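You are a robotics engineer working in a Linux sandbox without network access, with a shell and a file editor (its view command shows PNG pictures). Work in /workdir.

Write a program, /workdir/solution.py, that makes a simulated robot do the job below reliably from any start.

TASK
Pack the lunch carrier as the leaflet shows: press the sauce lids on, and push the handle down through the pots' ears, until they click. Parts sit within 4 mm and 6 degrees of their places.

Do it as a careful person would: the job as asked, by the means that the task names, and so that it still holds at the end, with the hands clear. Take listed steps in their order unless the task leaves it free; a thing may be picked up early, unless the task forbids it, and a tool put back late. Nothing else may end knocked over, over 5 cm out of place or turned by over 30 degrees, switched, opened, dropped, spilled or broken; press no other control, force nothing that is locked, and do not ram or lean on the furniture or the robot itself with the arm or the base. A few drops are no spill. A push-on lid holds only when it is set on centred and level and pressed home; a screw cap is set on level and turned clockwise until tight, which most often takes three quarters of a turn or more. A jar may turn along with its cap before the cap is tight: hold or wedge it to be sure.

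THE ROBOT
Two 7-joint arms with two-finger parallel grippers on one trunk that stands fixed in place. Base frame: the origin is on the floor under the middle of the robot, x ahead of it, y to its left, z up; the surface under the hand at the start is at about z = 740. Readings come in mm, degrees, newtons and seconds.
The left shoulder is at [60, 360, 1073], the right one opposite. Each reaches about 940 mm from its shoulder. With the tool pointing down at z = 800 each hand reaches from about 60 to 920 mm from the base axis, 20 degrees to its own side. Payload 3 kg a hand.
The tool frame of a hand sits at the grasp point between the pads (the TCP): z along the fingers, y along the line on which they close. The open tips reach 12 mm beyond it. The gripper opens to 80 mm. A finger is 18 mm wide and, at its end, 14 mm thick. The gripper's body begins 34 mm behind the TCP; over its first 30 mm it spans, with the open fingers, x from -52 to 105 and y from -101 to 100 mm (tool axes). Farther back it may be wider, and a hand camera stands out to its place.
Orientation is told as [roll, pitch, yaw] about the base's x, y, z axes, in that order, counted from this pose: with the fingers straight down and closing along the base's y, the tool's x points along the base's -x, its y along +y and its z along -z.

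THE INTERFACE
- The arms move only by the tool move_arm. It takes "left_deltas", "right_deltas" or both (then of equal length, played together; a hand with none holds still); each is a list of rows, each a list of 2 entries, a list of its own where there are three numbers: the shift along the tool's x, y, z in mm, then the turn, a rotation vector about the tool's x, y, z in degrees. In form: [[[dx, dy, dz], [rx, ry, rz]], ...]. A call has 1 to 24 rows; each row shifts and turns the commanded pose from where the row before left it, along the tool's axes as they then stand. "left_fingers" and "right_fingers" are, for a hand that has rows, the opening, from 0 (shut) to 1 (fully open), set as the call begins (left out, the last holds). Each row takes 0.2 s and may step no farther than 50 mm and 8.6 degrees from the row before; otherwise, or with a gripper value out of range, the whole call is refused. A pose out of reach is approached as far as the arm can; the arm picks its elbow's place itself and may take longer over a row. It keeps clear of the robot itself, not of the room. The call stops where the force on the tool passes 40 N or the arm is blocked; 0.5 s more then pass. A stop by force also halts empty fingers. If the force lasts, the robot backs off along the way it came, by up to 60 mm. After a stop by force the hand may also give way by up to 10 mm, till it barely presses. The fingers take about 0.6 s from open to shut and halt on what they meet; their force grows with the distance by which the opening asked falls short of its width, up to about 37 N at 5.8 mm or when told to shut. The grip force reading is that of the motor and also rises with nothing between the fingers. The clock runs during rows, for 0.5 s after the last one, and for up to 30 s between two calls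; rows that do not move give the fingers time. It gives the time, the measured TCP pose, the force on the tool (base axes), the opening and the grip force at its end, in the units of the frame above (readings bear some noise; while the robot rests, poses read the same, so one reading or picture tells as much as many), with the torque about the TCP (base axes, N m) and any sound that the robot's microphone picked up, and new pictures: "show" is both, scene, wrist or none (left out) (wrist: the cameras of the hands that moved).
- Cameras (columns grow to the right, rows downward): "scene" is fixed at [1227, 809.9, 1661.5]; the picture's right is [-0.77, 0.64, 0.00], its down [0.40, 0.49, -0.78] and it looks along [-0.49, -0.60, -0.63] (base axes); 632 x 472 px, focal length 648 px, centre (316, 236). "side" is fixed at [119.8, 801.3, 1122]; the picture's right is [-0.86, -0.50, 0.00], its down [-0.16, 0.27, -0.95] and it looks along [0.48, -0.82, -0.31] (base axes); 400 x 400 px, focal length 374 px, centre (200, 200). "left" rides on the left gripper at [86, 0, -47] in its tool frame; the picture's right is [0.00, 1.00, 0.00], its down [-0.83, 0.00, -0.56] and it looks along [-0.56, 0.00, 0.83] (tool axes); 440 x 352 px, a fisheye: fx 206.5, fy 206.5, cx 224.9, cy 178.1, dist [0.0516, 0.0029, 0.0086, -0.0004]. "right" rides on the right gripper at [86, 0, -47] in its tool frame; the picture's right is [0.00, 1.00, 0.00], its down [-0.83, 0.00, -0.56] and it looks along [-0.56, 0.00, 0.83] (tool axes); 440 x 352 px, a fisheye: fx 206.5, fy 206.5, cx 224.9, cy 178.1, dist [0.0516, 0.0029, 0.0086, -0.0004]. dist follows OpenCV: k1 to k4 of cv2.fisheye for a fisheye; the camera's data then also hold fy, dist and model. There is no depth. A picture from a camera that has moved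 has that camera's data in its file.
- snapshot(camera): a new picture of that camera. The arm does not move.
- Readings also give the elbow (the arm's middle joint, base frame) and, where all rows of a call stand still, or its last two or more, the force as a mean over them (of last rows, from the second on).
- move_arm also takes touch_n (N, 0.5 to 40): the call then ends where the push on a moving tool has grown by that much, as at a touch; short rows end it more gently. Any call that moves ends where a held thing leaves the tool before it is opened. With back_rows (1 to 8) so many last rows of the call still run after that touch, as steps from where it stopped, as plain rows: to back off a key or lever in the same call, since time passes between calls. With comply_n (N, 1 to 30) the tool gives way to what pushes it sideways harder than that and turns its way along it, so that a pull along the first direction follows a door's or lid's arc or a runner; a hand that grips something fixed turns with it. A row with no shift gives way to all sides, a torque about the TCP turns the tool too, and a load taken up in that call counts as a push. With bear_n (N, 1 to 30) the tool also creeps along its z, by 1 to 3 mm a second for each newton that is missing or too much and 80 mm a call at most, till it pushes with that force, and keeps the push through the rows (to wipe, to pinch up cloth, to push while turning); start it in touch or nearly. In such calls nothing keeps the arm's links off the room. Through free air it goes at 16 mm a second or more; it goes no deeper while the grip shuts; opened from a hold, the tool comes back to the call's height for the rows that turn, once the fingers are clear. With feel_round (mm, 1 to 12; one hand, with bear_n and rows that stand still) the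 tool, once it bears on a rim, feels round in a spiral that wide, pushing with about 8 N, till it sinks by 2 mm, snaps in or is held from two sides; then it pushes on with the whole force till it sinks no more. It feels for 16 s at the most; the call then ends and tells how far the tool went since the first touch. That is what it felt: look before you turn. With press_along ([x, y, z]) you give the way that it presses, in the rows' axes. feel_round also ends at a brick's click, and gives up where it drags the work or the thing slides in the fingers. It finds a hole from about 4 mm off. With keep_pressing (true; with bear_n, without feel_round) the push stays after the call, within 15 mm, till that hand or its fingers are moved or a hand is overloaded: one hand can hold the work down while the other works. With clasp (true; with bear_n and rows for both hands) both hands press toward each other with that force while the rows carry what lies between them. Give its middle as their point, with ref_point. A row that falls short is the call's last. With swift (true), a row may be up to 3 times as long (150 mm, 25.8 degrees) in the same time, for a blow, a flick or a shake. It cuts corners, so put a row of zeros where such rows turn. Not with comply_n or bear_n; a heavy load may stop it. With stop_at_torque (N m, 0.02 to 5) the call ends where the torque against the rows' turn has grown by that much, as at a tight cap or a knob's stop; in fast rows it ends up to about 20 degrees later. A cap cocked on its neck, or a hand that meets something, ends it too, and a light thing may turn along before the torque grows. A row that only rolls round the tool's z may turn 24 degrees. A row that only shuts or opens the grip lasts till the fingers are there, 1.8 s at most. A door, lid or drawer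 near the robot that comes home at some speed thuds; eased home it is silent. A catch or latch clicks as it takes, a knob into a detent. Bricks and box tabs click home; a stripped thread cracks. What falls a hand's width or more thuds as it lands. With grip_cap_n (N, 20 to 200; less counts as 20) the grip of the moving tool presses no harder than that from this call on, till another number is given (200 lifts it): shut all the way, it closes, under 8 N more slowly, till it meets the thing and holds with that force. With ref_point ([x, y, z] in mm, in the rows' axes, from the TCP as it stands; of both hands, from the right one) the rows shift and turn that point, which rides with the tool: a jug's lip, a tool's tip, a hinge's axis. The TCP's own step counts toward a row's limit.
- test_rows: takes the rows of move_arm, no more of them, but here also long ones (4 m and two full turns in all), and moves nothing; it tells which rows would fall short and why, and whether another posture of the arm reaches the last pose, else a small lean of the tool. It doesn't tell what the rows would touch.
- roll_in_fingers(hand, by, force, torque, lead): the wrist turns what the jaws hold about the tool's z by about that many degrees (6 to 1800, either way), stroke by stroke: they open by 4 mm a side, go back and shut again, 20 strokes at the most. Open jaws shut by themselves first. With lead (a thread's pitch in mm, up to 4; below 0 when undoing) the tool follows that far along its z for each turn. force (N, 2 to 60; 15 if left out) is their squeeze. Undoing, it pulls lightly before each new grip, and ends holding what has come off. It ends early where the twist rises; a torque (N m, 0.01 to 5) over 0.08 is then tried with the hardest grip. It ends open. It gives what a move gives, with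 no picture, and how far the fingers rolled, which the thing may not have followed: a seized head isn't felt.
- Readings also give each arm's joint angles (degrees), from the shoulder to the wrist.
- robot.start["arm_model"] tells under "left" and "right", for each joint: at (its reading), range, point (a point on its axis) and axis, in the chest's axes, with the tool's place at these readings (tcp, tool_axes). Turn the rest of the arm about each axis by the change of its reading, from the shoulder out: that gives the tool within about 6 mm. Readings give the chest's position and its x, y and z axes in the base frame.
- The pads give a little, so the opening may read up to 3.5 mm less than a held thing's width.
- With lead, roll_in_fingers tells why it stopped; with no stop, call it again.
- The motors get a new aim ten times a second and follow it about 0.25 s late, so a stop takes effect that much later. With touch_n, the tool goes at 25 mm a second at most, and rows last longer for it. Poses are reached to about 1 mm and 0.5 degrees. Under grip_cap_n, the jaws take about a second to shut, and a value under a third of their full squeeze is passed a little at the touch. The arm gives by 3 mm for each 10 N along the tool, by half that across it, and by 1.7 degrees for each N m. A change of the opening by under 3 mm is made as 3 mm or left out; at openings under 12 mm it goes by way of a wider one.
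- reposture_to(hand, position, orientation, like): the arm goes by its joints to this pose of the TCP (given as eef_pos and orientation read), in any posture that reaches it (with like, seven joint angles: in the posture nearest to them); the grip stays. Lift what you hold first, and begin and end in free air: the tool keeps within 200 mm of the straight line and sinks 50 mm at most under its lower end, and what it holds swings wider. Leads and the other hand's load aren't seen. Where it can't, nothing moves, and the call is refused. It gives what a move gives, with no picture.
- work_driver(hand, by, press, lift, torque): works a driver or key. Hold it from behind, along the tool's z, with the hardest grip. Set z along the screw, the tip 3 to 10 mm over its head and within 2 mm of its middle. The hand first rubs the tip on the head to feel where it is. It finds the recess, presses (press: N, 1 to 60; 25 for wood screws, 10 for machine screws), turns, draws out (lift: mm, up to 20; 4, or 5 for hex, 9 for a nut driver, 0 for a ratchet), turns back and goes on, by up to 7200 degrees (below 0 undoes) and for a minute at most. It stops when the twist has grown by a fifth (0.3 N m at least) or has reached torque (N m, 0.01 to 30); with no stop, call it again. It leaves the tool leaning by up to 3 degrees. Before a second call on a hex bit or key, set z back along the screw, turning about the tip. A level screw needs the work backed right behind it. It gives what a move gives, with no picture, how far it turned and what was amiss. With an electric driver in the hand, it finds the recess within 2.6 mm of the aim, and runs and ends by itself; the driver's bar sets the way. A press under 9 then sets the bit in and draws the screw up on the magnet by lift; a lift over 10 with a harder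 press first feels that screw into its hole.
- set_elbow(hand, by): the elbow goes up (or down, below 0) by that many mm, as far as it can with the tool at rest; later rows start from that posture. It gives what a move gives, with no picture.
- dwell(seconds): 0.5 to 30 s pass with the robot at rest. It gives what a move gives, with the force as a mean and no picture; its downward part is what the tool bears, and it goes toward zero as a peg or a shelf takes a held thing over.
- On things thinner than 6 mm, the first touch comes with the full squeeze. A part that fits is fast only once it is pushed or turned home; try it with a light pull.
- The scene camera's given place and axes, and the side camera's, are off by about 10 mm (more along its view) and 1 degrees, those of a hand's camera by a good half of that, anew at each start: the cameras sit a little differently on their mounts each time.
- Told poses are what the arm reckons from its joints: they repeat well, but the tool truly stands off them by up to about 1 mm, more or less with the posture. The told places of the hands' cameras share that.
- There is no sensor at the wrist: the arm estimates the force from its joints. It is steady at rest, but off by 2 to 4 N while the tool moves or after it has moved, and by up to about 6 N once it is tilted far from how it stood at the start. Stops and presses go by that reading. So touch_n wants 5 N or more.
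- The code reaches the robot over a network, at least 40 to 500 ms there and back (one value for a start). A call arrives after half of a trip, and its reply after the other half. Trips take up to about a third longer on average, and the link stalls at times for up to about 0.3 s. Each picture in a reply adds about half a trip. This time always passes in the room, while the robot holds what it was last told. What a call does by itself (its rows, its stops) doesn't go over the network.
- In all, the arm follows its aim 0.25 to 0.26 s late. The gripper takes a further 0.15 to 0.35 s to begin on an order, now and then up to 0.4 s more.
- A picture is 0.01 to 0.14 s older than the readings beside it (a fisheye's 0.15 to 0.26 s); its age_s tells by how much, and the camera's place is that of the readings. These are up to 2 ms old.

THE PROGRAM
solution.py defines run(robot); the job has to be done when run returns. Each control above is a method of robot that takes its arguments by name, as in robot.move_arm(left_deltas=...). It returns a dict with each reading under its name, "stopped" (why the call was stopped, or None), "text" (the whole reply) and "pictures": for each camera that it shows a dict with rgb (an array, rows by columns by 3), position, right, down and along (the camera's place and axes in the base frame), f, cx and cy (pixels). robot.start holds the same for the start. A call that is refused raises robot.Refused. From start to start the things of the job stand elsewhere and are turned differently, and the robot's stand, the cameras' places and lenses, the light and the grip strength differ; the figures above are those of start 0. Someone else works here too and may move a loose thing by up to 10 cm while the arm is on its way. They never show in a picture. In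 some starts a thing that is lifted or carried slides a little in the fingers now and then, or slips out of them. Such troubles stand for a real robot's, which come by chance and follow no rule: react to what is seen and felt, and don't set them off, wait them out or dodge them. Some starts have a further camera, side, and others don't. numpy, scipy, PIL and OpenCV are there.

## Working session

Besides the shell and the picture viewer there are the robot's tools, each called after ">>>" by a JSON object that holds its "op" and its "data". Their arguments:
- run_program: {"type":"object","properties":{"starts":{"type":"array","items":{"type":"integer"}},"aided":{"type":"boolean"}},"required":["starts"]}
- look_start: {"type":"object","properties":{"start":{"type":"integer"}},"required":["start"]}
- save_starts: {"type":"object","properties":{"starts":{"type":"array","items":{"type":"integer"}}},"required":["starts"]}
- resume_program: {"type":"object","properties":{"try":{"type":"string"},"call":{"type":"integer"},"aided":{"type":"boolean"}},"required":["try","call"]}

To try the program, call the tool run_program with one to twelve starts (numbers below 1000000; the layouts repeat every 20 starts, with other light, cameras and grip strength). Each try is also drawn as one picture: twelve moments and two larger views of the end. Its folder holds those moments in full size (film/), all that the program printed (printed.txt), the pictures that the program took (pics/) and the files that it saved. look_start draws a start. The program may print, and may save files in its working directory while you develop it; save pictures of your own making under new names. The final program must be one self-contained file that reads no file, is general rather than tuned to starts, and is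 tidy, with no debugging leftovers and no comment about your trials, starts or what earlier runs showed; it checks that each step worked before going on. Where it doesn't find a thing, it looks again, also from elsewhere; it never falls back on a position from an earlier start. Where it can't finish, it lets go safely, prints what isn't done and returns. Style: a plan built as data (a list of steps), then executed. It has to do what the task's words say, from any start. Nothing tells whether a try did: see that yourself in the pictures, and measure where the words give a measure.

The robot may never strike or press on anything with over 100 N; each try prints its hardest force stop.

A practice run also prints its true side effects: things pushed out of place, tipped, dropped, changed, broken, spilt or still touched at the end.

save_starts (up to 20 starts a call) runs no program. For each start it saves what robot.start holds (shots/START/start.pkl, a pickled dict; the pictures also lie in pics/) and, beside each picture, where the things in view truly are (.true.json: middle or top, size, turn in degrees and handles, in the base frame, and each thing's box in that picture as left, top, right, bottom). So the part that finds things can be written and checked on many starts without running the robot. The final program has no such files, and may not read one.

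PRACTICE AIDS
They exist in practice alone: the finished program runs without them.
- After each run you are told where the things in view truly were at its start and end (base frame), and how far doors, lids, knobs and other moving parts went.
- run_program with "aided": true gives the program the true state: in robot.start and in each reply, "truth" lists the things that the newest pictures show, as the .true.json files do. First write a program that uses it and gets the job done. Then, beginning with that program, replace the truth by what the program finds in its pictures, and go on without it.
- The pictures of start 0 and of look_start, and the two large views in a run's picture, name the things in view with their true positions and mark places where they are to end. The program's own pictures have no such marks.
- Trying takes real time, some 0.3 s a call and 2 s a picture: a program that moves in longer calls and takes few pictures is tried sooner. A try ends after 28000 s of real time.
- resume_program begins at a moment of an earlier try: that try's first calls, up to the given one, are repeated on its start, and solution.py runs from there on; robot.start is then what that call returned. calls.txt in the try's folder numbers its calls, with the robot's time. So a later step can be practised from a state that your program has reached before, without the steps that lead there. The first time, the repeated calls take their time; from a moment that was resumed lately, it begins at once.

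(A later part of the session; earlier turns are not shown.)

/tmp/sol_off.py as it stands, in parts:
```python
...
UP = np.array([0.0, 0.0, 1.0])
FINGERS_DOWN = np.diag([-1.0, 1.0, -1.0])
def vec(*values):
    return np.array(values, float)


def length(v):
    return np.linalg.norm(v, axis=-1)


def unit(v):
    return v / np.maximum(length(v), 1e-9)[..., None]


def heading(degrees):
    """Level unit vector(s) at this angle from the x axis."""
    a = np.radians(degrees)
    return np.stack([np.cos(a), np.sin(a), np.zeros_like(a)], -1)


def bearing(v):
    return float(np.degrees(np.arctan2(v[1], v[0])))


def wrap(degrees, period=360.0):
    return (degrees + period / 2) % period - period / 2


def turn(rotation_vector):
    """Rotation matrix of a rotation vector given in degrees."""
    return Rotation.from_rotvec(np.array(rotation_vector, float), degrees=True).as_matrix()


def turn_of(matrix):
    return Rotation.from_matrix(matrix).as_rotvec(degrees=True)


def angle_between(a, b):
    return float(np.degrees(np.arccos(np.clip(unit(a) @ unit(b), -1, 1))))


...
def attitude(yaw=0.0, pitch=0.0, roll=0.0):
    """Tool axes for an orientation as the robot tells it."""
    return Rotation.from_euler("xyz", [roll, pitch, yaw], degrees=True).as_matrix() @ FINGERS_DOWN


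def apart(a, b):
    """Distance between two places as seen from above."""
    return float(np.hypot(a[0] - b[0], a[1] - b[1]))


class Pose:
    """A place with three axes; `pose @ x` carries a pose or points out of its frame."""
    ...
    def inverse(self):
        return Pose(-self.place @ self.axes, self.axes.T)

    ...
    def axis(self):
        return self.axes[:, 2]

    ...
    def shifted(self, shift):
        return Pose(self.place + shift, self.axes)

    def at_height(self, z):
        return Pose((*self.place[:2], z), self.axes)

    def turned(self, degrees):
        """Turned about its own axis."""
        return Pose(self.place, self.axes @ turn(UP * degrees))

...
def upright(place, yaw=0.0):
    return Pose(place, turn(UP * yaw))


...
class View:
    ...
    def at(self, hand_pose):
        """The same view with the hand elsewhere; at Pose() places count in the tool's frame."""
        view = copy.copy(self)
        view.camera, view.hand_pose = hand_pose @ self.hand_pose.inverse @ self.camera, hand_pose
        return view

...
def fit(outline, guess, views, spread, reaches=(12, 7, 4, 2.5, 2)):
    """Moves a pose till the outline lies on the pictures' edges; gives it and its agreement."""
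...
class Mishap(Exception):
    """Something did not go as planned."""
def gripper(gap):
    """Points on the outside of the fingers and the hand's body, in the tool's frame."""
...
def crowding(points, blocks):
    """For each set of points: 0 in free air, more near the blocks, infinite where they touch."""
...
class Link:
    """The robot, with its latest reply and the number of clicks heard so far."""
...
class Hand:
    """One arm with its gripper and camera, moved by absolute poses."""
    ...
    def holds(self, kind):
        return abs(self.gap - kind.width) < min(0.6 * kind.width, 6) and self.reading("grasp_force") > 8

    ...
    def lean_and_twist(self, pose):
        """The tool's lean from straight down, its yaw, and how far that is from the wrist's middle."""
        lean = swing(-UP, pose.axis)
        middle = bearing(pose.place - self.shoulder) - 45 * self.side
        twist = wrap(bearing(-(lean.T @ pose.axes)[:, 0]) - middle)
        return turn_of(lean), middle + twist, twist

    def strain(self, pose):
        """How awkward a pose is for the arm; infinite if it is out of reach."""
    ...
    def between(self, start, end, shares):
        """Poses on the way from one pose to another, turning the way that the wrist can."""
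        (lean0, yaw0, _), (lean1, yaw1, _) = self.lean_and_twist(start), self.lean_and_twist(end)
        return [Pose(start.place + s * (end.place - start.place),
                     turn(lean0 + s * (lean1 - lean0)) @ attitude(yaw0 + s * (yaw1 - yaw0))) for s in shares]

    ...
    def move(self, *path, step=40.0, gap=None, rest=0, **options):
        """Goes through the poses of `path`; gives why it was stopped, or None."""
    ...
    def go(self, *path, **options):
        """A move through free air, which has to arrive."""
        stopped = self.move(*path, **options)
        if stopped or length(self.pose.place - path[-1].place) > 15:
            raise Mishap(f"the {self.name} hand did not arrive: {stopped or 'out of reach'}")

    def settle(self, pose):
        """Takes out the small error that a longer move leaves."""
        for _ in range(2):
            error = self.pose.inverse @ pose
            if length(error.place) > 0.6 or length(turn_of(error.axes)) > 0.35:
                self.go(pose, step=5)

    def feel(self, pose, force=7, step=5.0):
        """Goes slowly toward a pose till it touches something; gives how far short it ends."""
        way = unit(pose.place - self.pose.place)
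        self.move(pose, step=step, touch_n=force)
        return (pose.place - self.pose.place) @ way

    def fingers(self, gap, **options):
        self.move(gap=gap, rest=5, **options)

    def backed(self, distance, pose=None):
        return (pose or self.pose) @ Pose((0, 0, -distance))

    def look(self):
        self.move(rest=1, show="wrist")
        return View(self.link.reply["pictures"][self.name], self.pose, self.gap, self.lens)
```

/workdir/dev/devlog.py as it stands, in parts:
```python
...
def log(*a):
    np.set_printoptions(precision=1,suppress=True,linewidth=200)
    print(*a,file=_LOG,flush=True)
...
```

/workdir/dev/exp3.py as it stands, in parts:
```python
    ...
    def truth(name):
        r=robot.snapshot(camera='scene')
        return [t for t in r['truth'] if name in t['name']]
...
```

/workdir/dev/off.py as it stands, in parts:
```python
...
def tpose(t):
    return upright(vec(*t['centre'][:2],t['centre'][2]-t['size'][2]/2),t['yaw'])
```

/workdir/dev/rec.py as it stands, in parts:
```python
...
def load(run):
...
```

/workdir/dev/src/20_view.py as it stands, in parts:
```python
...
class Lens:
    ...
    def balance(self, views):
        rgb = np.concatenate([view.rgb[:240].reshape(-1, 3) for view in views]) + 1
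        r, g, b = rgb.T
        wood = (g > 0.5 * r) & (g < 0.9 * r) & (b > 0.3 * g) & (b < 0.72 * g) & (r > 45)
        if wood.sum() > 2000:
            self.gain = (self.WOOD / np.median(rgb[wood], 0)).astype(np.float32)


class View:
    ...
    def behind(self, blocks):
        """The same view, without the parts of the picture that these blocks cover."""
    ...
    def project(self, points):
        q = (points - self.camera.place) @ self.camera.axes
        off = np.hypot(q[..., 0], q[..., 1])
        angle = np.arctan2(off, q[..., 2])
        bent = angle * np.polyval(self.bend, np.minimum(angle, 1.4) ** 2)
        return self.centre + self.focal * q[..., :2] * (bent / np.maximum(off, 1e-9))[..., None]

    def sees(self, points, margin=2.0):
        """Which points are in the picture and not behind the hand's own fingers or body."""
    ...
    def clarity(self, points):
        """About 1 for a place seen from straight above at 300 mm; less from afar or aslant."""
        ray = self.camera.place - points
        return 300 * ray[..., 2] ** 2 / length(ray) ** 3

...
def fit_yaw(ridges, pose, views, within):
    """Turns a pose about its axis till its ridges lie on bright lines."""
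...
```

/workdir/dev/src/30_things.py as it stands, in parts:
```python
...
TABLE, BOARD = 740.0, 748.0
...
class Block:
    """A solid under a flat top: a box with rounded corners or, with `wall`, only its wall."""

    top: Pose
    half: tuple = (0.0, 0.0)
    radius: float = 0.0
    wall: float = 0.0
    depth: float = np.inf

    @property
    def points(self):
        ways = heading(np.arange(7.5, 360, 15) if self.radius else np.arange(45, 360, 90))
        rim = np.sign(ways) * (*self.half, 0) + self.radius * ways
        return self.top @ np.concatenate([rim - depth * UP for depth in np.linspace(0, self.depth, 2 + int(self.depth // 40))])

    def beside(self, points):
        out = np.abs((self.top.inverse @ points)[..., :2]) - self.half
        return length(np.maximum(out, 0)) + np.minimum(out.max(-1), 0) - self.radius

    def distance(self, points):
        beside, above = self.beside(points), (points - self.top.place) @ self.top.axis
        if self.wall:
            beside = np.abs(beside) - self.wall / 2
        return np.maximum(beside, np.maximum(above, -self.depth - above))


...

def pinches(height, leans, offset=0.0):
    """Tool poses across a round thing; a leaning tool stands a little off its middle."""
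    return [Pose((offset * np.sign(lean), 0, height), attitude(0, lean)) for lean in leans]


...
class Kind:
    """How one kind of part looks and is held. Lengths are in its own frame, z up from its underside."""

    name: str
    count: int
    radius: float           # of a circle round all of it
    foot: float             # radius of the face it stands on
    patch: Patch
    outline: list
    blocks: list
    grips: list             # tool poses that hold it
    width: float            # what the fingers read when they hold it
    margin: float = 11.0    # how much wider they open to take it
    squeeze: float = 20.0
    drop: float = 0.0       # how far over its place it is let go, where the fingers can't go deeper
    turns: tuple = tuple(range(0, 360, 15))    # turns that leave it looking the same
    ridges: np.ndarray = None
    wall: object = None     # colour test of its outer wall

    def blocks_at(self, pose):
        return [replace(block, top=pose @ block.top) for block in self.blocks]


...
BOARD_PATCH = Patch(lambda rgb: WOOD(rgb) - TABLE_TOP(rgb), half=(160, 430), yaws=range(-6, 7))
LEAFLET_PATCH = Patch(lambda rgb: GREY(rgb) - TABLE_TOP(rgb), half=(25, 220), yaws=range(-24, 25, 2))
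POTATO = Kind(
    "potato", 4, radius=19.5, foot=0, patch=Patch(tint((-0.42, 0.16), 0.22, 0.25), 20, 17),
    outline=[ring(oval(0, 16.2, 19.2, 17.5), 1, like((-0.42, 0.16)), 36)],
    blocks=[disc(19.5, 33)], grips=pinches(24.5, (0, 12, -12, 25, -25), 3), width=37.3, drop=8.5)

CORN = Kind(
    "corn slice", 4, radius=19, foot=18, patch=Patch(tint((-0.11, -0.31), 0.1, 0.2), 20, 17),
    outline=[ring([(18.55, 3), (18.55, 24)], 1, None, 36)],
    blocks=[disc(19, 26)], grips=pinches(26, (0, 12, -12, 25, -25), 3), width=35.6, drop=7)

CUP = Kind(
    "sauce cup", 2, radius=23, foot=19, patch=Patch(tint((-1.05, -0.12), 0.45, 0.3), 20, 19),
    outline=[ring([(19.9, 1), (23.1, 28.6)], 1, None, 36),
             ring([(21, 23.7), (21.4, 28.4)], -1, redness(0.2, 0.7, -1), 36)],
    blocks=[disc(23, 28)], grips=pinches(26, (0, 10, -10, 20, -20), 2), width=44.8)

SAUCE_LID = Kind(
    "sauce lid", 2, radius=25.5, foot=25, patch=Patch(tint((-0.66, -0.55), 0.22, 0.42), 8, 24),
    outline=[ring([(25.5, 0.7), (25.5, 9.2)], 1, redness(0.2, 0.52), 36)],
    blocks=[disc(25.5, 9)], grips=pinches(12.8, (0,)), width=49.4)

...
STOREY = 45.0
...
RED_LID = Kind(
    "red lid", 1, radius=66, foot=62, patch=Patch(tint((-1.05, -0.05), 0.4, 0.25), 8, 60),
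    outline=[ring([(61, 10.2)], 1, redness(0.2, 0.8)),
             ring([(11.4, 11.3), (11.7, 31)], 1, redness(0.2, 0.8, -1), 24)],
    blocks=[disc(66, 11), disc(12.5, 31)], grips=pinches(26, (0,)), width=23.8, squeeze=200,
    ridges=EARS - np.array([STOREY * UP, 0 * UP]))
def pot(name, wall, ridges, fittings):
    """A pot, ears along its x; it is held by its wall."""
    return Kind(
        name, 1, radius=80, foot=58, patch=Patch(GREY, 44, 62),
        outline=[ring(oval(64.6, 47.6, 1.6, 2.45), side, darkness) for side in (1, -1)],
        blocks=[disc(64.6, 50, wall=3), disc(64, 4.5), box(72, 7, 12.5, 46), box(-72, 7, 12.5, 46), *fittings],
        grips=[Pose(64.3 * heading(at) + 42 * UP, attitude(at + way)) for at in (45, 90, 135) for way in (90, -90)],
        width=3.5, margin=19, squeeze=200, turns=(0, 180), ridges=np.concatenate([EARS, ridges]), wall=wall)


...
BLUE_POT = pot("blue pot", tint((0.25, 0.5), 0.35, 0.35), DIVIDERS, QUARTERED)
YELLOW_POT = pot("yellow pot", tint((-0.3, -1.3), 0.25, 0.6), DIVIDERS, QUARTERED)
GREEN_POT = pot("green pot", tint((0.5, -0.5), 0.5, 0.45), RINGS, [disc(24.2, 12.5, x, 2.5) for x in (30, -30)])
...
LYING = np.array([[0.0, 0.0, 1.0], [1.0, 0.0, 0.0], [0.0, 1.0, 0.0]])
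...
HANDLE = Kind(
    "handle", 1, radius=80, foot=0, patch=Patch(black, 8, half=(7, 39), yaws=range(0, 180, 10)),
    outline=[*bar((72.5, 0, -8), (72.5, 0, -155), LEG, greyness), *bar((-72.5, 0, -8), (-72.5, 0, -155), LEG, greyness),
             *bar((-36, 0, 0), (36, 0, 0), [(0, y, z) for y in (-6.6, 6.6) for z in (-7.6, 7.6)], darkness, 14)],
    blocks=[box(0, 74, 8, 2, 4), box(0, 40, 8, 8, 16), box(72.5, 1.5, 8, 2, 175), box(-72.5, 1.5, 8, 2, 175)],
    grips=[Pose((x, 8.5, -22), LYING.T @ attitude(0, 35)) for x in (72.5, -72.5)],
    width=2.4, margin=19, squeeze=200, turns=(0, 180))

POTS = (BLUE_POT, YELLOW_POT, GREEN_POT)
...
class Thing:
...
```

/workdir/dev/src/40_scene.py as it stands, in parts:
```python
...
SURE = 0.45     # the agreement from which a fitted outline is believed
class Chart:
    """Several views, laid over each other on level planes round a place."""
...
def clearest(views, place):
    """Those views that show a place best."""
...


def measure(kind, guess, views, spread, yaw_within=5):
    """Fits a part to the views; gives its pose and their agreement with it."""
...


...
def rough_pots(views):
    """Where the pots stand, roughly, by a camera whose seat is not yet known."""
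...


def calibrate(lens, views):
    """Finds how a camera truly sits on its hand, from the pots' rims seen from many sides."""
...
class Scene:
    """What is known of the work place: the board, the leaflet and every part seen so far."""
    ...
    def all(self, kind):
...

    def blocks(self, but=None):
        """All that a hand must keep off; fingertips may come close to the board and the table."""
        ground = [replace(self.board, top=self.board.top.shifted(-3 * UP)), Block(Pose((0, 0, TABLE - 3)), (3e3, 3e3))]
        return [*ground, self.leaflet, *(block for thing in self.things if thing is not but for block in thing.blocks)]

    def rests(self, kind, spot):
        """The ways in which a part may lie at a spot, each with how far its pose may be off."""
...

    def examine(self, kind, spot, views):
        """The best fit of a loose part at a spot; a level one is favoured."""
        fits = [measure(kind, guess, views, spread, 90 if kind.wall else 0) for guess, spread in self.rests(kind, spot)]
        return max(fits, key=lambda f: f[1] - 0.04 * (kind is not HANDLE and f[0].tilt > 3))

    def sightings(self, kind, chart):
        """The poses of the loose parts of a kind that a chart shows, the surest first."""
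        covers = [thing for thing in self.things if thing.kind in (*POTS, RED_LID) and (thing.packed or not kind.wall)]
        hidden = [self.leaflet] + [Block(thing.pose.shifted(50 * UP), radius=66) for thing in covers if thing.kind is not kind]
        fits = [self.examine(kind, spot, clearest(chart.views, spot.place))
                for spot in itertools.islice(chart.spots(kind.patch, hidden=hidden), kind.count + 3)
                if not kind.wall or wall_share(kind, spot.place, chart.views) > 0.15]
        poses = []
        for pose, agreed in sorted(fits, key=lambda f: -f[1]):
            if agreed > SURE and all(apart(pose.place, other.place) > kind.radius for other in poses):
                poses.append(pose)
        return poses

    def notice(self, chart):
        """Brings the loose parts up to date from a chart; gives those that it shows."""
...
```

```bash
cd /workdir/dev; python3 - <<'E'
s=open('src/30_things.py').read()
s=s.replace('''    turns: tuple = tuple(range(0, 360, 15))    # turns that leave it looking the same
''','''    play: tuple = (4, 4, 4, 6, 6, 0)    # how far its pose may be off from where it is expected
    round: bool = True      # if not, only a half turn leaves it looking the same
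''')
s=s.replace('''    def blocks_at(self''','''    def turnings(self, pose):
        return [pose.turned(degrees) for degrees in range(0, 360, 15 if self.round else 180)]

    def aligned(self, pose, other):
        """`pose`, turned as near to `other` as leaves the part looking the same."""
        yaw = (pose.inverse @ other).yaw
        return pose.turned(yaw if self.round else yaw - wrap(yaw, 180))

    def blocks_at(self''')
s=s.replace("pinches(24.5, (0, 12, -12, 25, -25), 3), width=37.3, drop=8.5)","pinches(24.5, (7, 14, 25), 3.5), width=37.3, drop=8,\n    play=(4, 4, 4, 0, 0, 0))")
s=s.replace("pinches(26, (0, 12, -12, 25, -25), 3), width=35.6, drop=7)","pinches(26, (7, 14, 25), 3.5), width=35.6, drop=6.5)")
s=s.replace("pinches(26, (0, 10, -10, 20, -20), 2)","pinches(26, (5, 10, 20), 3)")
s=s.replace("pinches(12.8, (0,))","[Pose(12.8 * UP, attitude())]").replace("pinches(26, (0,))","[Pose(26 * UP, attitude())]")
s=s.replace('''def pinches(height, leans, offset=0.0):
    """Tool poses across a round thing; a leaning tool stands a little off its middle."""
    return [Pose((offset * np.sign(lean), 0, height), attitude(0, lean)) for lean in leans]''','''def pinches(height, leans, offset):
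    """Leaning tool poses across a round thing, off its middle, that keep clear of a pot's wall."""
    return [Pose((offset * way, 0, height), attitude(0, lean * way)) for lean in leans for way in (1, -1)]''')
s=s.replace("squeeze=200, turns=(0, 180), ridges","squeeze=200, play=(4, 4, 3, 3, 3, 0), round=False,\n        ridges")
s=s.replace("squeeze=200, turns=(0, 180))","squeeze=200, play=(3, 4, 4, 4, 1.5, 1.5), round=False)")
open('src/30_things.py','w').write(s)
s=open('src/40_scene.py').read()
a=s.index('    def examine('); b=s.index('    def sightings(')
s=s[:a]+'''    def examine(self, kind, spot, views, known=()):
        """The best fit of a loose part at a spot or at a known pose; a level one is favoured."""
        guesses = self.rests(kind, spot) + [(pose, kind.play) for pose in known]
        fits = [measure(kind, guess, views, spread, 90 if kind.wall else 0) for guess, spread in guesses]
        return max(fits, key=lambda f: f[1] - 0.04 * (length(f[0].axes[2]) - np.abs(f[0].axes[2]).max() > 3e-4))

'''+s[b:]
s=s.replace('''        return max(fits, key=lambda f: f[1] - 0.04 * (length(f[0].axes[2]) - np.abs(f[0].axes[2]).max() > 3e-4))
''','''        return max(fits, key=lambda f: f[1] - 0.04 * (abs(wrap(f[0].tilt, 90)) > 0.5))
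''')
s=s.replace('''    def blocks(self, but=None):''','''    @property
    def top(self):
        """The pot or lid that is uppermost on the carrier."""
        return max((t for t in self.things if t.packed and t.kind in (*POTS, RED_LID)), key=lambda t: t.pose.place[2])

    def blocks(self, but=None):''')
s+='''
    def shift_carrier(self, change):
        for thing in self.things:
            if thing.packed:
                thing.pose = change @ thing.pose

    def follow_carrier(self, views):
        """Measures the carrier by its top, looking round if it has moved; tells if it was found."""
        top, floor = self.top, self.top.pose.place[2]
        others = [Block(t.pose.shifted(200 * UP), radius=50) for t in self.things if t.kind.wall and not t.packed]
        spots = Chart(views, top.pose.place, (160, 160)).spots(top.kind.patch, floor, others)
        for guess in itertools.chain([top.pose], itertools.islice(spots, 3)):
            pose, agreed = fit(top.kind.outline, guess, clearest(views, guess.place), (8, 8, 0, 0, 0, 0))
            if agreed > SURE:
                within = 4 if apart(pose.place, top.pose.place) < 4 else 90
                pose = fit_yaw(top.kind.ridges, upright(pose.place, top.pose.yaw), clearest(views, pose.place), within)
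                self.shift_carrier(pose @ top.pose.inverse)
                return True
        return False

    def free_places(self, thing):
        """Poses on the board at which a part can be set down, with room all round."""
        if thing.kind is HANDLE:
            return [thing.pose]
        half_x, half_y = vec(*self.board.half) - thing.kind.foot - 15
        places = self.board.top @ vec(*itertools.product(np.arange(-half_x, half_x, 25), np.arange(-half_y, half_y, 25), [0]))
        room = np.min([block.distance(places + 4 * UP) for block in self.blocks(thing)[2:]], 0) - thing.kind.radius
        return [Pose(place) for place in places[room > min(45, room.max() - 10)]]
'''
open('src/40_scene.py','w').write(s)
E
cat > src/60_job.py <<'E'


# ---------------------------------------------------------------- the job

class Unfinished(Exception):
    """The job can't go on."""


@dataclass
class Step:
    """One picture of the leaflet: parts of one kind go to places on or in their holder."""

    words: str
    kind: Kind
    holder: Kind
    places: list
    press: object = None    # how the part is pressed home after it is set on


@dataclass
class Route:
    """How one hand takes a thing and where it sets it down."""

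    cost: float
    hand: Hand
    thing: Thing
    grip: Pose
    start: Pose
    end: Pose


# Each round of looks: the tool's x, its height, its pitch, and the y of each look for each hand.
ROUNDS = [(620, 1010, 15, {"right": (-140, -360, -580), "left": (-20, 180, 380)}),
          (540, 1000, 0, {"right": (-60, -240, -420, -600), "left": (60, 240, 420)}),
          (720, 1000, -5, {"right": (-140, -320, -500, -680), "left": (60, 240, 420)})]
# The sides from which a camera looks at the pots to find its seat: yaw, pitch, roll and distance.
SIDES = [(60, 0, 0, 250), (0, 25, 0, 230), (0, 0, -25, 250), (0, -15, 0, 270), (-70, 0, 0, 250), (-140, 0, 0, 250)]
EYE, GAZE = vec(86, 0, -47), unit(vec(-0.56, 0, 0.83))


class Job:
    def __init__(self, robot):
        self.link = Link(robot)
        self.hands = [Hand(self.link, "right"), Hand(self.link, "left")]
        self.scene = None

    # ---- getting about

    def clear_of_all(self, hand, poses, gap=None):
        points = np.array([pose @ hand.points(gap) for pose in poses])
        return not self.scene or crowding(points, self.scene.blocks(hand.load)).max() < 0.3

    def travel(self, hand, end, gap=None):
        """Moves a hand to a pose, rising on the way no more than it must; the other hand parks first."""
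        for other in self.hands:
            if other is not hand and end is not hand.parking and apart(other.pose.place, other.parking.place) > 30:
                self.travel(other, other.parking)
        start = hand.pose
        for z in np.arange(min(start.place[2], end.place[2]), 1200, 15):
            up, over = (pose.at_height(max(z, pose.place[2])) for pose in (start, end))
            if self.clear_of_all(hand, hand.between(up, over, np.linspace(0, 1, 16)), gap):
                break
        hand.go(*[pose for pose, low in ((up, start), (over, end)) if pose.place[2] > low.place[2]], end, gap=gap)

    def look_from(self, hand, pose, gap=None):
        self.travel(hand, pose, gap)
        return hand.look()

    # ---- finding things

    def look_round(self, hand, x, z, pitch, ys):
        return [self.look_from(hand, Pose((x, y, z), attitude(0, pitch)), 80) for y in ys[hand.name]]

    def study_camera(self, hand):
        """Finds the seat and colour balance of a hand's camera; gives the views that it took."""
        for looks in ROUNDS:
            views = self.look_round(hand, *looks)
            hand.lens.balance(views)
            pots = rough_pots(views)
            if not pots:
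                continue
            middle = np.mean([pose.place for pose in pots], 0) + 48 * UP
            for yaw, pitch, roll, distance in SIDES:
                axes = attitude(yaw * hand.side, pitch, roll * hand.side)
                hand.move(Pose(middle - axes @ (EYE + distance * GAZE), axes))
                views.append(hand.look())
            if calibrate(hand.lens, views):
                return views
        raise Unfinished(f"the {hand.name} hand's camera can't make out the pots")

    def begin(self):
        chart = Chart([view for hand in self.hands for view in self.study_camera(hand)])
        board = next(chart.spots(BOARD_PATCH), None)
        beyond = (spot for spot in chart.spots(LEAFLET_PATCH, TABLE) if board and spot.place[0] > board.place[0])
        leaflet = next(beyond, None)
        if not leaflet:
            raise Unfinished("the board or the leaflet is not to be seen")
        self.scene = Scene(board, leaflet)
        self.scene.notice(chart)
        if not self.scene.all(BLUE_POT):
            self.survey(BLUE_POT)
        self.scene.all(BLUE_POT)[0].packed = True

    def survey(self, wanted):
        """Looks over the table anew, from ever other places till all parts of one kind are found."""
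        views = []
        for looks in ROUNDS:
            views += [view for hand in self.hands for view in self.look_round(hand, *looks)]
            found = not any(thing.packed for thing in self.scene.things) or self.scene.follow_carrier(views)
            seen = self.scene.notice(Chart(views))
            self.scene.things = [t for t in self.scene.things if t.packed or t in seen or t.kind is not wanted]
            if found and len(self.scene.all(wanted)) == wanted.count:
                return
        if not found or all(thing.packed for thing in self.scene.all(wanted)):
            raise Unfinished(f"a {wanted.name} is missing" if found else "the carrier is not to be seen")

    # ---- choosing how to move a thing

    def options(self, thing, pose, gap, grips=None):
        """For each hand and grip: the cost of the best turning of a part at a pose, and that turning."""
        poses, blocks, points, best = thing.kind.turnings(pose), self.scene.blocks(thing), gripper(gap), {}
        for grip in grips or thing.kind.grips:
            tools = [pose @ grip for pose in poses]
            crowded = crowding(np.array([tool @ points for tool in tools]), blocks)
            for hand in self.hands:
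                costs = [cost + hand.strain(tool) if cost < np.inf else cost for cost, tool in zip(crowded, tools)]
                best[hand, grip] = min(costs), poses[np.argmin(costs)]
        return best

    def route(self, things, goal, drop):
        """The easiest way to bring one of the things to a goal with one grip, if there is one."""
        kind, routes = things[0].kind, []
        puts = self.options(things[0], goal.shifted(drop * UP), kind.width + 5)
        for thing in things:
            for (hand, grip), (cost, start) in self.options(thing, thing.pose, kind.width + kind.margin).items():
                way = apart(hand.pose.place, start.place) / 100
                routes.append(Route(cost + way + puts[hand, grip][0], hand, thing, grip, start, puts[hand, grip][1]))
        best = min(routes, key=lambda route: route.cost)
        return best if best.cost < np.inf else None

    def relay(self, things, goal):
        """A route to a free place from where one of the things can be brought to its goal."""
        for thing in things:
            places = sorted(self.scene.free_places(thing), key=lambda pose: max(
                apart(pose.place, hand.shoulder) for hand in self.hands))
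            for place in places[:60:4]:
                route = self.route([thing], place, 0)
                if route and self.route([replace(thing, pose=place)], goal, thing.kind.drop):
                    return route
        raise Mishap(f"no hand can get at a {things[0].kind.name}")

    # ---- taking and setting down

    def take(self, route):
        """Looks twice on the way down, grips the thing and lifts it; False if it lies elsewhere by now."""
        hand, thing, kind = route.hand, route.thing, route.thing.kind
        views = [self.look_from(hand, (route.start @ route.grip).shifted(130 * UP), kind.width + kind.margin)]
        if thing not in self.scene.notice(Chart(views, thing.pose.place, (140, 140))):
            raise Mishap(f"the {kind.name} is not where it was seen")
        start = kind.aligned(thing.pose, route.start)
        if apart(start.place, route.start.place) > 12:
            return False
        views.append(self.look_from(hand, hand.backed(40, start @ route.grip)))
        spot = upright(start @ (kind.patch.height * UP), bearing(start.axis))
        thing.pose, agreed = self.scene.examine(kind, spot, views, [start])
        if agreed < SURE:
            raise Mishap(f"the {kind.name} can't be made out from near")
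        tool = kind.aligned(thing.pose, start) @ route.grip
        if crowding(np.array([tool @ gripper(hand.gap)]), self.scene.blocks(thing))[0] == np.inf:
            return False
        hand.go(hand.backed(20, tool))
        hand.settle(hand.backed(20, tool))
        if hand.feel(tool) > 2.5:
            raise Mishap(f"the fingers met something on their way to the {kind.name}")
        held = hand.pose.inverse @ tool @ route.grip.inverse
        hand.fingers(0, grip_cap_n=kind.squeeze)
        if not hand.holds(kind):
            raise Mishap(f"the fingers missed the {kind.name}")
        hand.load, hand.held = thing, held.shifted((0, route.grip.inverse.place[1] - held.place[1], 0))
        hand.go(hand.pose.shifted(25 * UP), step=12)
        self.last_view = views[-1]
        return True

    def lookout(self, hand, tool, holder):
        """A pose near `tool`, pointing down, from which the camera sees the carrier past the load."""
        view = self.last_view.at(Pose())
        view.gap = hand.gap
        view = view.behind(hand.load.kind.blocks_at(hand.held))
        lean, yaw, _ = hand.lean_and_twist(tool)
        base = tool if length(lean) < 30 else Pose(tool.place, attitude(yaw))
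        outlines = [thing.pose @ thing.kind.outline[0].corners.mean(1) for thing in (self.scene.top, holder)]
        shifts = [z * UP + out * way for z in (60, 100, 150) for out in (0, 50, 100, 150) for way in heading(np.arange(0, 360, 45))]

        def cost(shift):
            there = view.at(base.shifted(shift))
            unseen = sum(max(0.2, 1 - there.sees(points).mean()) for points in outlines)
            return 100 * unseen + length(shift) / 15 + hand.strain(there.hand_pose) - 10 * min(there.clarity(outlines[0]).min(), 0.7)

        poses = (base.shifted(shift) for shift in sorted(shifts, key=cost))
        return next((pose for pose in poses if self.clear_of_all(hand, [pose])), base.shifted(200 * UP))

    def check_hold(self, hand, view):
        """Finds whether, and how far, the load has slid in the fingers."""
        kind, view = hand.load.kind, view.at(Pose())
        held, agreed = measure(kind, hand.held, [view], kind.play, 8 if kind.wall else 0)
        if not hand.holds(kind) or agreed < SURE - 0.15:
            raise Mishap(f"the {kind.name} has slipped")
        moved = length(np.subtract(*(view.project(pose @ (10 * UP)) for pose in (held, hand.held))))
        if kind.radius > 50 or moved > 4 or angle_between(held.axis, hand.held.axis) > 4:
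            hand.held = held

    def lower(self, hand, end, drop):
        """Brings the load down to a pose, or by `drop` over it; gives how far short it stays."""
        tool = end @ hand.held.inverse
        above = tool.shifted((20 + drop + 125 * (hand.load.kind is HANDLE)) * UP)
        self.travel(hand, above.shifted(25 * UP))
        hand.go(above, step=15)
        hand.settle(above)
        return hand.feel(tool.shifted((drop or -2) * UP), step=4) - (0 if drop else 2)

    def let_go(self, hand):
        thing, hand.load = hand.load, None
        thing.pose = hand.pose @ hand.held
        hand.fingers(thing.kind.width + (5 if thing.kind.width > 10 else 11))
        hand.go(hand.backed(45), step=15)

    def set_aside(self, hand, end):
        self.lower(hand, end, 0)
        self.let_go(hand)

    def set_on(self, route, holder, place):
        """Sets the load on its place, as measured just before."""
        hand, kind, end = route.hand, route.thing.kind, route.end
        for _ in range(3):
            view = self.look_from(hand, self.lookout(hand, end @ hand.held.inverse, holder))
            self.check_hold(hand, view)
            view = view.behind(kind.blocks_at(hand.pose @ hand.held))
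            before = self.scene.top.pose
            if not self.scene.follow_carrier([view]):
                raise Mishap("the carrier is not where it was seen")
            if holder.kind is CUP:
                pose, agreed = fit(CUP.outline, holder.pose, [view], (2, 2, 0, 0, 0, 0))
                holder.pose = pose if agreed > SURE else holder.pose
            end = kind.aligned(holder.pose @ place, self.scene.top.pose @ before.inverse @ end)
            if apart(self.scene.top.pose.place, before.place) > 10:
                continue
            if self.lower(hand, end, kind.drop) < (8 if kind is HANDLE else 3):
                self.let_go(hand)
                route.thing.pose = end
                return
        raise Mishap(f"the {kind.name} does not go down to its place")

    # ---- checking and pressing

    def inspect(self, hand, thing, goal):
        """Looks from two heights whether a thing sits at its goal."""
        kind, before = thing.kind, self.scene.top.pose
        _, yaw, _ = hand.lean_and_twist(hand.pose)
        views = [hand.look(), self.look_from(hand, Pose(hand.pose.place + 80 * UP, attitude(yaw)))]
        if kind.radius < 50 and self.scene.follow_carrier(views):
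            goal = self.scene.top.pose @ before.inverse @ goal
        pose, agreed = measure(kind, goal, views, kind.play)
        error = goal.inverse @ kind.aligned(pose, goal)
        self.report(thing, error, agreed)
        thing.pose = upright((*pose.place[:2], goal.place[2]), pose.yaw)
        return True

    def report(self, thing, error, agreed):
        pass

    def press(self, hand, force):
        """Bears down till a click is heard."""
        clicks = self.link.clicks
        for push in (force, force + 6):
            hand.move(rest=10, bear_n=push)
            if self.link.clicks > clicks:
                break
        return self.link.clicks > clicks

    def over(self, thing, grip, gap):
        """Brings the hand that gets there most easily to just over a grip on a packed thing."""
        options = self.options(thing, thing.pose, gap, [grip])
        hand = min(self.hands, key=lambda hand: options[hand, grip][0] + apart(hand.pose.place, thing.pose.place) / 20)
        tool = options[hand, grip][1] @ grip
        self.travel(hand, hand.backed(45, tool), gap)
        hand.go(hand.backed(8, tool), step=15)
        hand.settle(hand.backed(8, tool))
        return hand, tool

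    def press_lid(self, lid):
        hand, tool = self.over(lid, Pose(21 * UP, attitude()), 0)
        home = self.press(hand, 24)
        hand.go(hand.backed(50), step=15)
        return home

    def press_handle(self, handle):
        hand, tool = self.over(handle, Pose(3 * UP, attitude(90)), 36)
        hand.feel(tool)
        hand.fingers(0, grip_cap_n=200)
        home = self.press(hand, 24)
        hand.fingers(36)
        hand.go(hand.backed(60), step=15)
        return home

    # ---- the steps

    def vacancies(self, step):
        filled = [thing.pose.place for thing in self.scene.all(step.kind) if thing.packed]
        return [(holder, place) for holder in self.scene.all(step.holder) for place in step.places
                if all(apart(holder.pose @ place.place, there) > 15 for there in filled)]

    def pack_one(self, step, holder, place):
        things = [thing for thing in self.scene.all(step.kind) if not thing.packed]
        if not things:
            raise Mishap(f"no loose {step.kind.name} is known")
        route = self.route(things, holder.pose @ place, step.kind.drop)
        if not route:
            route = self.relay(things, holder.pose @ place)
            if self.take(route):
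                self.set_aside(route.hand, route.end)
        elif self.take(route):
            self.set_on(route, holder, place)
            if self.inspect(route.hand, route.thing, route.thing.pose):
                route.thing.packed = not step.press or step.press(self, route.thing)

    def free_hands(self):
        """Sets down what a hand still holds and draws both hands back."""
        for hand in self.hands:
            thing = hand.load
            if thing and hand.holds(thing.kind):
                grip = hand.held.inverse
                places = sorted(self.scene.free_places(thing), key=lambda pose: apart(pose.place, thing.pose.place))
                ends = (self.options(thing, place, hand.gap + 11, [grip])[hand, grip] for place in places)
                self.set_aside(hand, next((end for cost, end in ends if cost < np.inf), thing.pose))
            hand.load = None
            if hand.pose.place[2] < 970:
                hand.fingers(hand.gap + 6)
                hand.move(hand.backed(45), step=15)

    def carry_out(self, step):
        trouble = None
        for _ in range(2 * step.kind.count + 8):
            try:
                if trouble:
                    self.free_hands()
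                    self.survey(step.kind)
                    trouble = None
                if not self.vacancies(step):
                    return
                self.pack_one(step, *self.vacancies(step)[0])
            except Mishap as mishap:
                trouble = mishap
                print(f"{step.words}: {mishap}")
        if self.vacancies(step):
            raise Unfinished(trouble or "it does not stay in its place")

    def finish(self):
        try:
            self.free_hands()
            for hand in self.hands:
                self.travel(hand, hand.parking)
        except Mishap as mishap:
            print(f"The hands could not be cleared: {mishap}")


PLAN = [
    Step("a potato into each quarter of the blue pot", POTATO, BLUE_POT,
         [Pose((x, y, 4.5)) for x in (27, -27) for y in (27, -27)]),
    Step("the yellow pot onto the blue one", YELLOW_POT, BLUE_POT, [Pose(STOREY * UP)]),
    Step("a corn slice into each quarter of the yellow pot", CORN, YELLOW_POT,
         [Pose((x, y, 4.5)) for x in (27, -27) for y in (27, -27)]),
    Step("the green pot onto the yellow one", GREEN_POT, YELLOW_POT, [Pose(STOREY * UP)]),
    Step("a sauce cup into each ring of the green pot", CUP, GREEN_POT, [Pose((x, 0, 4.5)) for x in (30, -30)]),
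    Step("a lid pressed onto each sauce cup", SAUCE_LID, CUP, [Pose(24 * UP)], Job.press_lid),
    Step("the red lid onto the green pot", RED_LID, GREEN_POT, [Pose(STOREY * UP)]),
    Step("the handle pushed down through the ears", HANDLE, RED_LID, [Pose(61.4 * UP)], Job.press_handle),
]


def run(robot):
    job, left = Job(robot), list(PLAN)
    try:
        job.begin()
        while left:
            job.carry_out(left[0])
            left.pop(0)
    except (Mishap, Unfinished) as reason:
        print(f"Not done: {'; '.join(step.words for step in left)}. Reason: {reason}.")
    else:
        print("The lunch carrier is packed.")
    job.finish()
E
cat >> devlog.py <<'E'


def _p(x):
    if isinstance(x,Pose):
        if x.axis[2]<-.3: a=Rotation.from_matrix(x.axes@FINGERS_DOWN).as_euler('xyz',degrees=True); return f'{np.round(x.place,1)}rpy{np.round(a)}'
        return f'{np.round(x.place,1)}y{x.yaw:.1f}t{x.tilt:.1f}'
    if isinstance(x,Thing): return x.kind.name+_p(x.pose)
    if isinstance(x,Route): return f'{x.hand.name} cost {x.cost:.0f} {_p(x.thing)} pick {_p(x.start@x.grip)} put {_p(x.end@x.grip)}'
    return str(x)
def _truth(job,kind):
    nm={'blue pot':'blue','yellow pot':'yellow','green pot':'green','red lid':'red','potato':'potato','corn slice':'corn','sauce cup':'chilli','sauce lid':'cup lid'}.get(kind.name,'handle')
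    return [t for t in job.link.reply.get('truth') or [] if nm in t['name']]
def _wrap(cls,name,before=None,after=None):
    f=getattr(cls,name)
    def g(s,*a,**k):
        m=before(s,*a,**k) if before else None
        if isinstance(m,str): log(m)
        r=f(s,*a,**k)
        if after: log(after(s,m,r,*a,**k))
        return r
    setattr(cls,name,g)
def _hold(s,m,r,hand,view):
    h,a=measure(hand.load.kind,m,[view.at(Pose())],hand.load.kind.play,8 if hand.load.kind.wall else 0); d=m.inverse@h
    return f'HOLD {hand.load.kind.name} shift(tool) {np.round(h.place-m.place,1)} rot {np.round(turn_of(d.axes),1)} agree {a:.2f} used {hand.held is not m}'
_wrap(Job,'take',lambda s,r:'TAG take '+_p(r),lambda s,m,res,r:f'TOOK {res} {_p(r.thing)}')
_wrap(Job,'set_on',lambda s,r,h,p:'TAG set '+r.thing.kind.name)
_wrap(Job,'set_aside',lambda s,h,e:'TAG aside '+_p(e))
_wrap(Job,'check_hold',lambda s,h,v:h.held,_hold)
_wrap(Job,'lower',None,lambda s,m,r,h,e,d:f'LOWER short {r:.1f} end {_p(e)} is {_p(h.pose@h.held)}')
_wrap(Job,'inspect',lambda s,h,t,g:'TAG inspect '+t.kind.name)
_wrap(Job,'survey',lambda s,k:'TAG survey '+k.name,lambda s,m,r,k:'SCENE '+' '.join(_p(t) for t in s.scene.things if not t.packed))
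_wrap(Job,'begin',lambda s:'TAG begin',lambda s,m,r:'SCENE '+' '.join(_p(t) for t in s.scene.things)+f' seats {[np.round(h.lens.seat,1) for h in s.hands]}')
_wrap(Job,'press',lambda s,h,f:'TAG press',lambda s,m,r,h,f:f'PRESS {r} z {h.pose.place[2]:.1f}')
_wrap(Job,'report',lambda s,t,e,a:f'CHECK {t.kind.name} err {_p(e)} agree {a:.2f}')
_wrap(Scene,'follow_carrier',lambda s,v:s.top.pose,lambda s,m,r,v:f'FOLLOW {r} {_p(s.top)} moved {np.round(s.top.pose.place-m.place,1)[:2]} {s.top.pose.yaw-m.yaw:.1f} agree {fit(s.top.kind.outline,s.top.pose,clearest(v,s.top.pose.place),(.1,.1,0,0,0,0),(2,))[1]:.2f}')
_print=print
def print(*a,**k):
    if 'file' not in k: _print('PRINT',*a,file=_LOG,flush=True)
    _print(*a,**k)
E
cat > t_route.py <<'E'
from off import *
class FR:
    Refused=Exception
    start={'chest position':[0,0,1073],'left_eef_pos':[480,520,1040],'right_eef_pos':[480,-520,1040],'left_orientation':[0,0,0],'right_orientation':[0,0,0]}
NM={BLUE_POT:'blue',YELLOW_POT:'yellow',GREEN_POT:'green',RED_LID:'red',POTATO:'potato',CORN:'corn',CUP:'chilli',SAUCE_LID:'cup lid'}
for s in map(int,sys.argv[1:]):
    T=camlib.truth(s); y0=[t for t in T if 'yellow' in t['name']][0]['centre'][1]-175
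    job=Job(FR()); sc=job.scene=Scene(Pose((600,y0,748)),Pose((815 if s not in(1,2,8) else 815,y0,740)))
    for k,n in NM.items():
        for t in T:
            if n in t['name']:
                p=tpose(t) if not k.round else Pose(tpose(t).place)
                if t['tilt'] and k is not POTATO:
                    c=vec(*t['centre']); st=4*np.eye(3); o=unit(sc.board.beside(c+st)-sc.board.beside(c-st)); R=turn(np.cross(UP,o)*t['tilt']); p=Pose(c-R[:,2]*t['size'][2]/2,R)
                if k is POTATO: p=Pose(vec(*t['centre'])-16.4*UP)
                sc.things.append(Thing(k,p,k is BLUE_POT))
    sc.things.append(Thing(HANDLE,Pose((681,y0-335,756),LYING))); out=[]; t0=time.time()
    for step in PLAN:
        while job.vacancies(step):
            h,p=job.vacancies(step)[0]; things=[t for t in sc.all(step.kind) if not t.packed]
            if not things: out.append('MISSING '+step.kind.name); break
            r=job.route(things,h.pose@p,step.kind.drop)
            if not r:
                try: r=job.relay(things,h.pose@p)
                except Mishap as e: out.append(f'FAIL {step.kind.name}{things[0].pose.place.round()}'); things[0].pose=h.pose@p; things[0].packed=True; continue
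                out.append(f'relay({r.hand.name[0]} {r.thing.pose.place[:2].round()}->{r.end.place[:2].round()})'); r.thing.pose=r.end; continue
            out.append(f'{step.kind.name[:2] if step.kind is not SAUCE_LID else "li"}{r.hand.name[0].upper()}{r.cost:.0f}/{180-r.grip.tilt:.0f}'); r.thing.pose=h.pose@p; r.thing.packed=True
    print(s,y0,round(time.time()-t0),' '.join(out))
E
python3 t_route.py 0 1 2 3 4 5 6 7 8 9 > /tmp/r1 & python3 t_route.py 10 11 12 13 14 15 16 17 18 19 > /tmp/r2; wait; cat /tmp/r1 /tmp/r2
```

```text
0 -50.0 3 poR51/7 poR60/7 poR63/7 poR86/14 yeL7/0 coR51/7 coR54/7 coR55/7 coR60/7 grL6/0 saL29/5 saL27/5 liL29/0 liL35/0 reL8/0 haR26/55
1 -100.0 3 poR52/7 poR57/7 poR57/7 poR66/7 yeL8/0 coR50/7 coR53/7 coR54/7 coR62/7 grR6/0 saL32/5 saL28/10 liL38/0 liL42/0 reL11/0 haR26/55
2 -51.0 4 poR52/7 poR59/7 poR62/7 FAIL potato[ 818. -301.  740.] yeL8/0 coR52/7 coR55/7 coR56/7 coR71/14 grL6/0 saL28/5 saL29/10 liL38/0 liL43/0 reL11/0 haR26/55
3 -100.0 3 poR55/7 poR58/7 poR57/7 poR67/7 yeL8/0 coR50/7 coR53/7 coR54/7 coR56/7 grR5/0 saL31/5 saL27/10 liL35/0 liR38/0 reL11/0 haR26/55
4 -150.0 3 poR53/7 poR57/7 poR56/7 poR67/7 yeR8/0 coR49/7 coR52/7 coR53/7 coR56/7 grR6/0 saR33/5 saL30/5 liR38/0 liL36/0 reL12/0 haR26/55
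5 -150.0 3 poR51/7 poR57/7 poR56/7 poR82/14 yeR9/0 coR49/7 coR52/7 coR53/7 coR56/7 grR6/0 saR32/10 saL32/5 liL37/0 liR38/0 reL12/0 haR26/55
6 -150.0 3 poR49/7 poR55/7 poR57/7 poR63/7 yeR9/0 coR50/7 coR52/7 coR53/7 coR57/7 grR6/0 saL34/5 saL32/5 liR38/0 liL37/0 reL14/0 haR26/55
7 -50.0 3 poR53/7 poR60/7 poR59/7 poR66/7 yeL7/0 coR50/7 coR53/7 coR55/7 coR57/7 grL6/0 saL29/5 saL27/5 liL34/0 liL34/0 reL7/0 haR26/55
8 -269.0 3 poR51/7 poR55/7 poR60/7 poR69/7 yeR7/0 coR48/7 coR51/7 coR52/7 coR59/7 grR5/0 saR29/10 saR33/5 liR35/0 liR36/0 relay(l [733. 157.]->[517.   3.]) reR7/0 haR27/55
9 -50.0 3 poR51/7 poR57/7 poR59/7 poR66/7 yeL7/0 coR50/7 coR54/7 coR56/7 coR60/7 grL5/0 saL26/5 saL27/10 liL29/0 liL35/0 reL9/0 haR26/55
10 -200.0 3 poR50/7 poR55/7 poR55/7 poR65/7 yeR8/0 coR48/7 coR51/7 coR52/7 coR58/7 grR5/0 saR31/5 saR36/5 liR38/0 liL43/0 relay(l [679. 193.]->[517.  -3.]) reR7/0 haR26/55
11 -200.0 3 poR50/7 poR55/7 poR56/7 poR88/14 yeR8/0 coR48/7 coR51/7 coR52/7 coR55/7 grR5/0 saR31/10 saR36/5 liR37/0 liR39/0 relay(l [754. 202.]->[517.  -3.]) reR7/0 haR26/55
12 -50.0 3 poR54/7 poR59/7 poR59/7 poR67/7 yeL7/0 coR50/7 coR53/7 coR54/7 coR57/7 grL6/0 saL30/5 saL26/10 liL33/0 liR46/0 reL9/0 haR26/55
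13 -150.0 3 poR51/7 poR58/7 poR58/7 poR67/7 yeR9/0 coR49/7 coR52/7 coR53/7 coR56/7 grR6/0 saR32/10 saL31/10 liR39/0 liL36/0 reL18/0 haR26/55
14 -50.0 3 poR52/7 poR58/7 poR59/7 poR62/7 yeL7/0 coR49/7 coR53/7 coR53/7 coR56/7 grL5/0 saL26/5 saL26/10 liL33/0 liL40/0 reL11/0 haR26/55
15 -50.0 3 poR53/7 poR58/7 poR58/7 poR65/7 yeL7/0 coR51/7 coR53/7 coR55/7 coR64/7 grL6/0 saL30/5 saL26/10 liL31/0 liR46/0 reL9/0 haR26/55
16 -50.0 3 poR53/7 poR59/7 poR59/7 poR65/7 yeL7/0 coR50/7 coR53/7 coR54/7 coR57/7 grL6/0 saL29/5 saL27/5 liL35/0 liR39/0 reL12/0 haR26/55
17 -195.0 3 poR49/7 poR56/7 poR58/7 poR61/7 yeR7/0 coR47/7 coR51/7 coR54/7 coR63/7 grR5/0 saR30/10 saL31/10 liR37/0 liL38/0 reL14/0 haR26/55
18 -50.0 3 poR55/7 poR60/7 poR64/7 poR70/7 yeL7/0 coR50/7 coR53/7 coR55/7 coR57/7 grL6/0 saL30/5 saL26/10 liL34/0 liL37/0 reL8/0 haR26/55
19 -250.0 4 poR53/7 poR56/7 poR55/7 relay(r [ 851. -534.]->[580.  60.]) poR66/7 yeR7/0 coR49/7 coR51/7 coR52/7 coR55/7 grR5/0 saR32/10 saR34/5 liR38/0 liR39/0 relay(l [696. 194.]->[517.  -3.]) reR6/0 haR27/55
```

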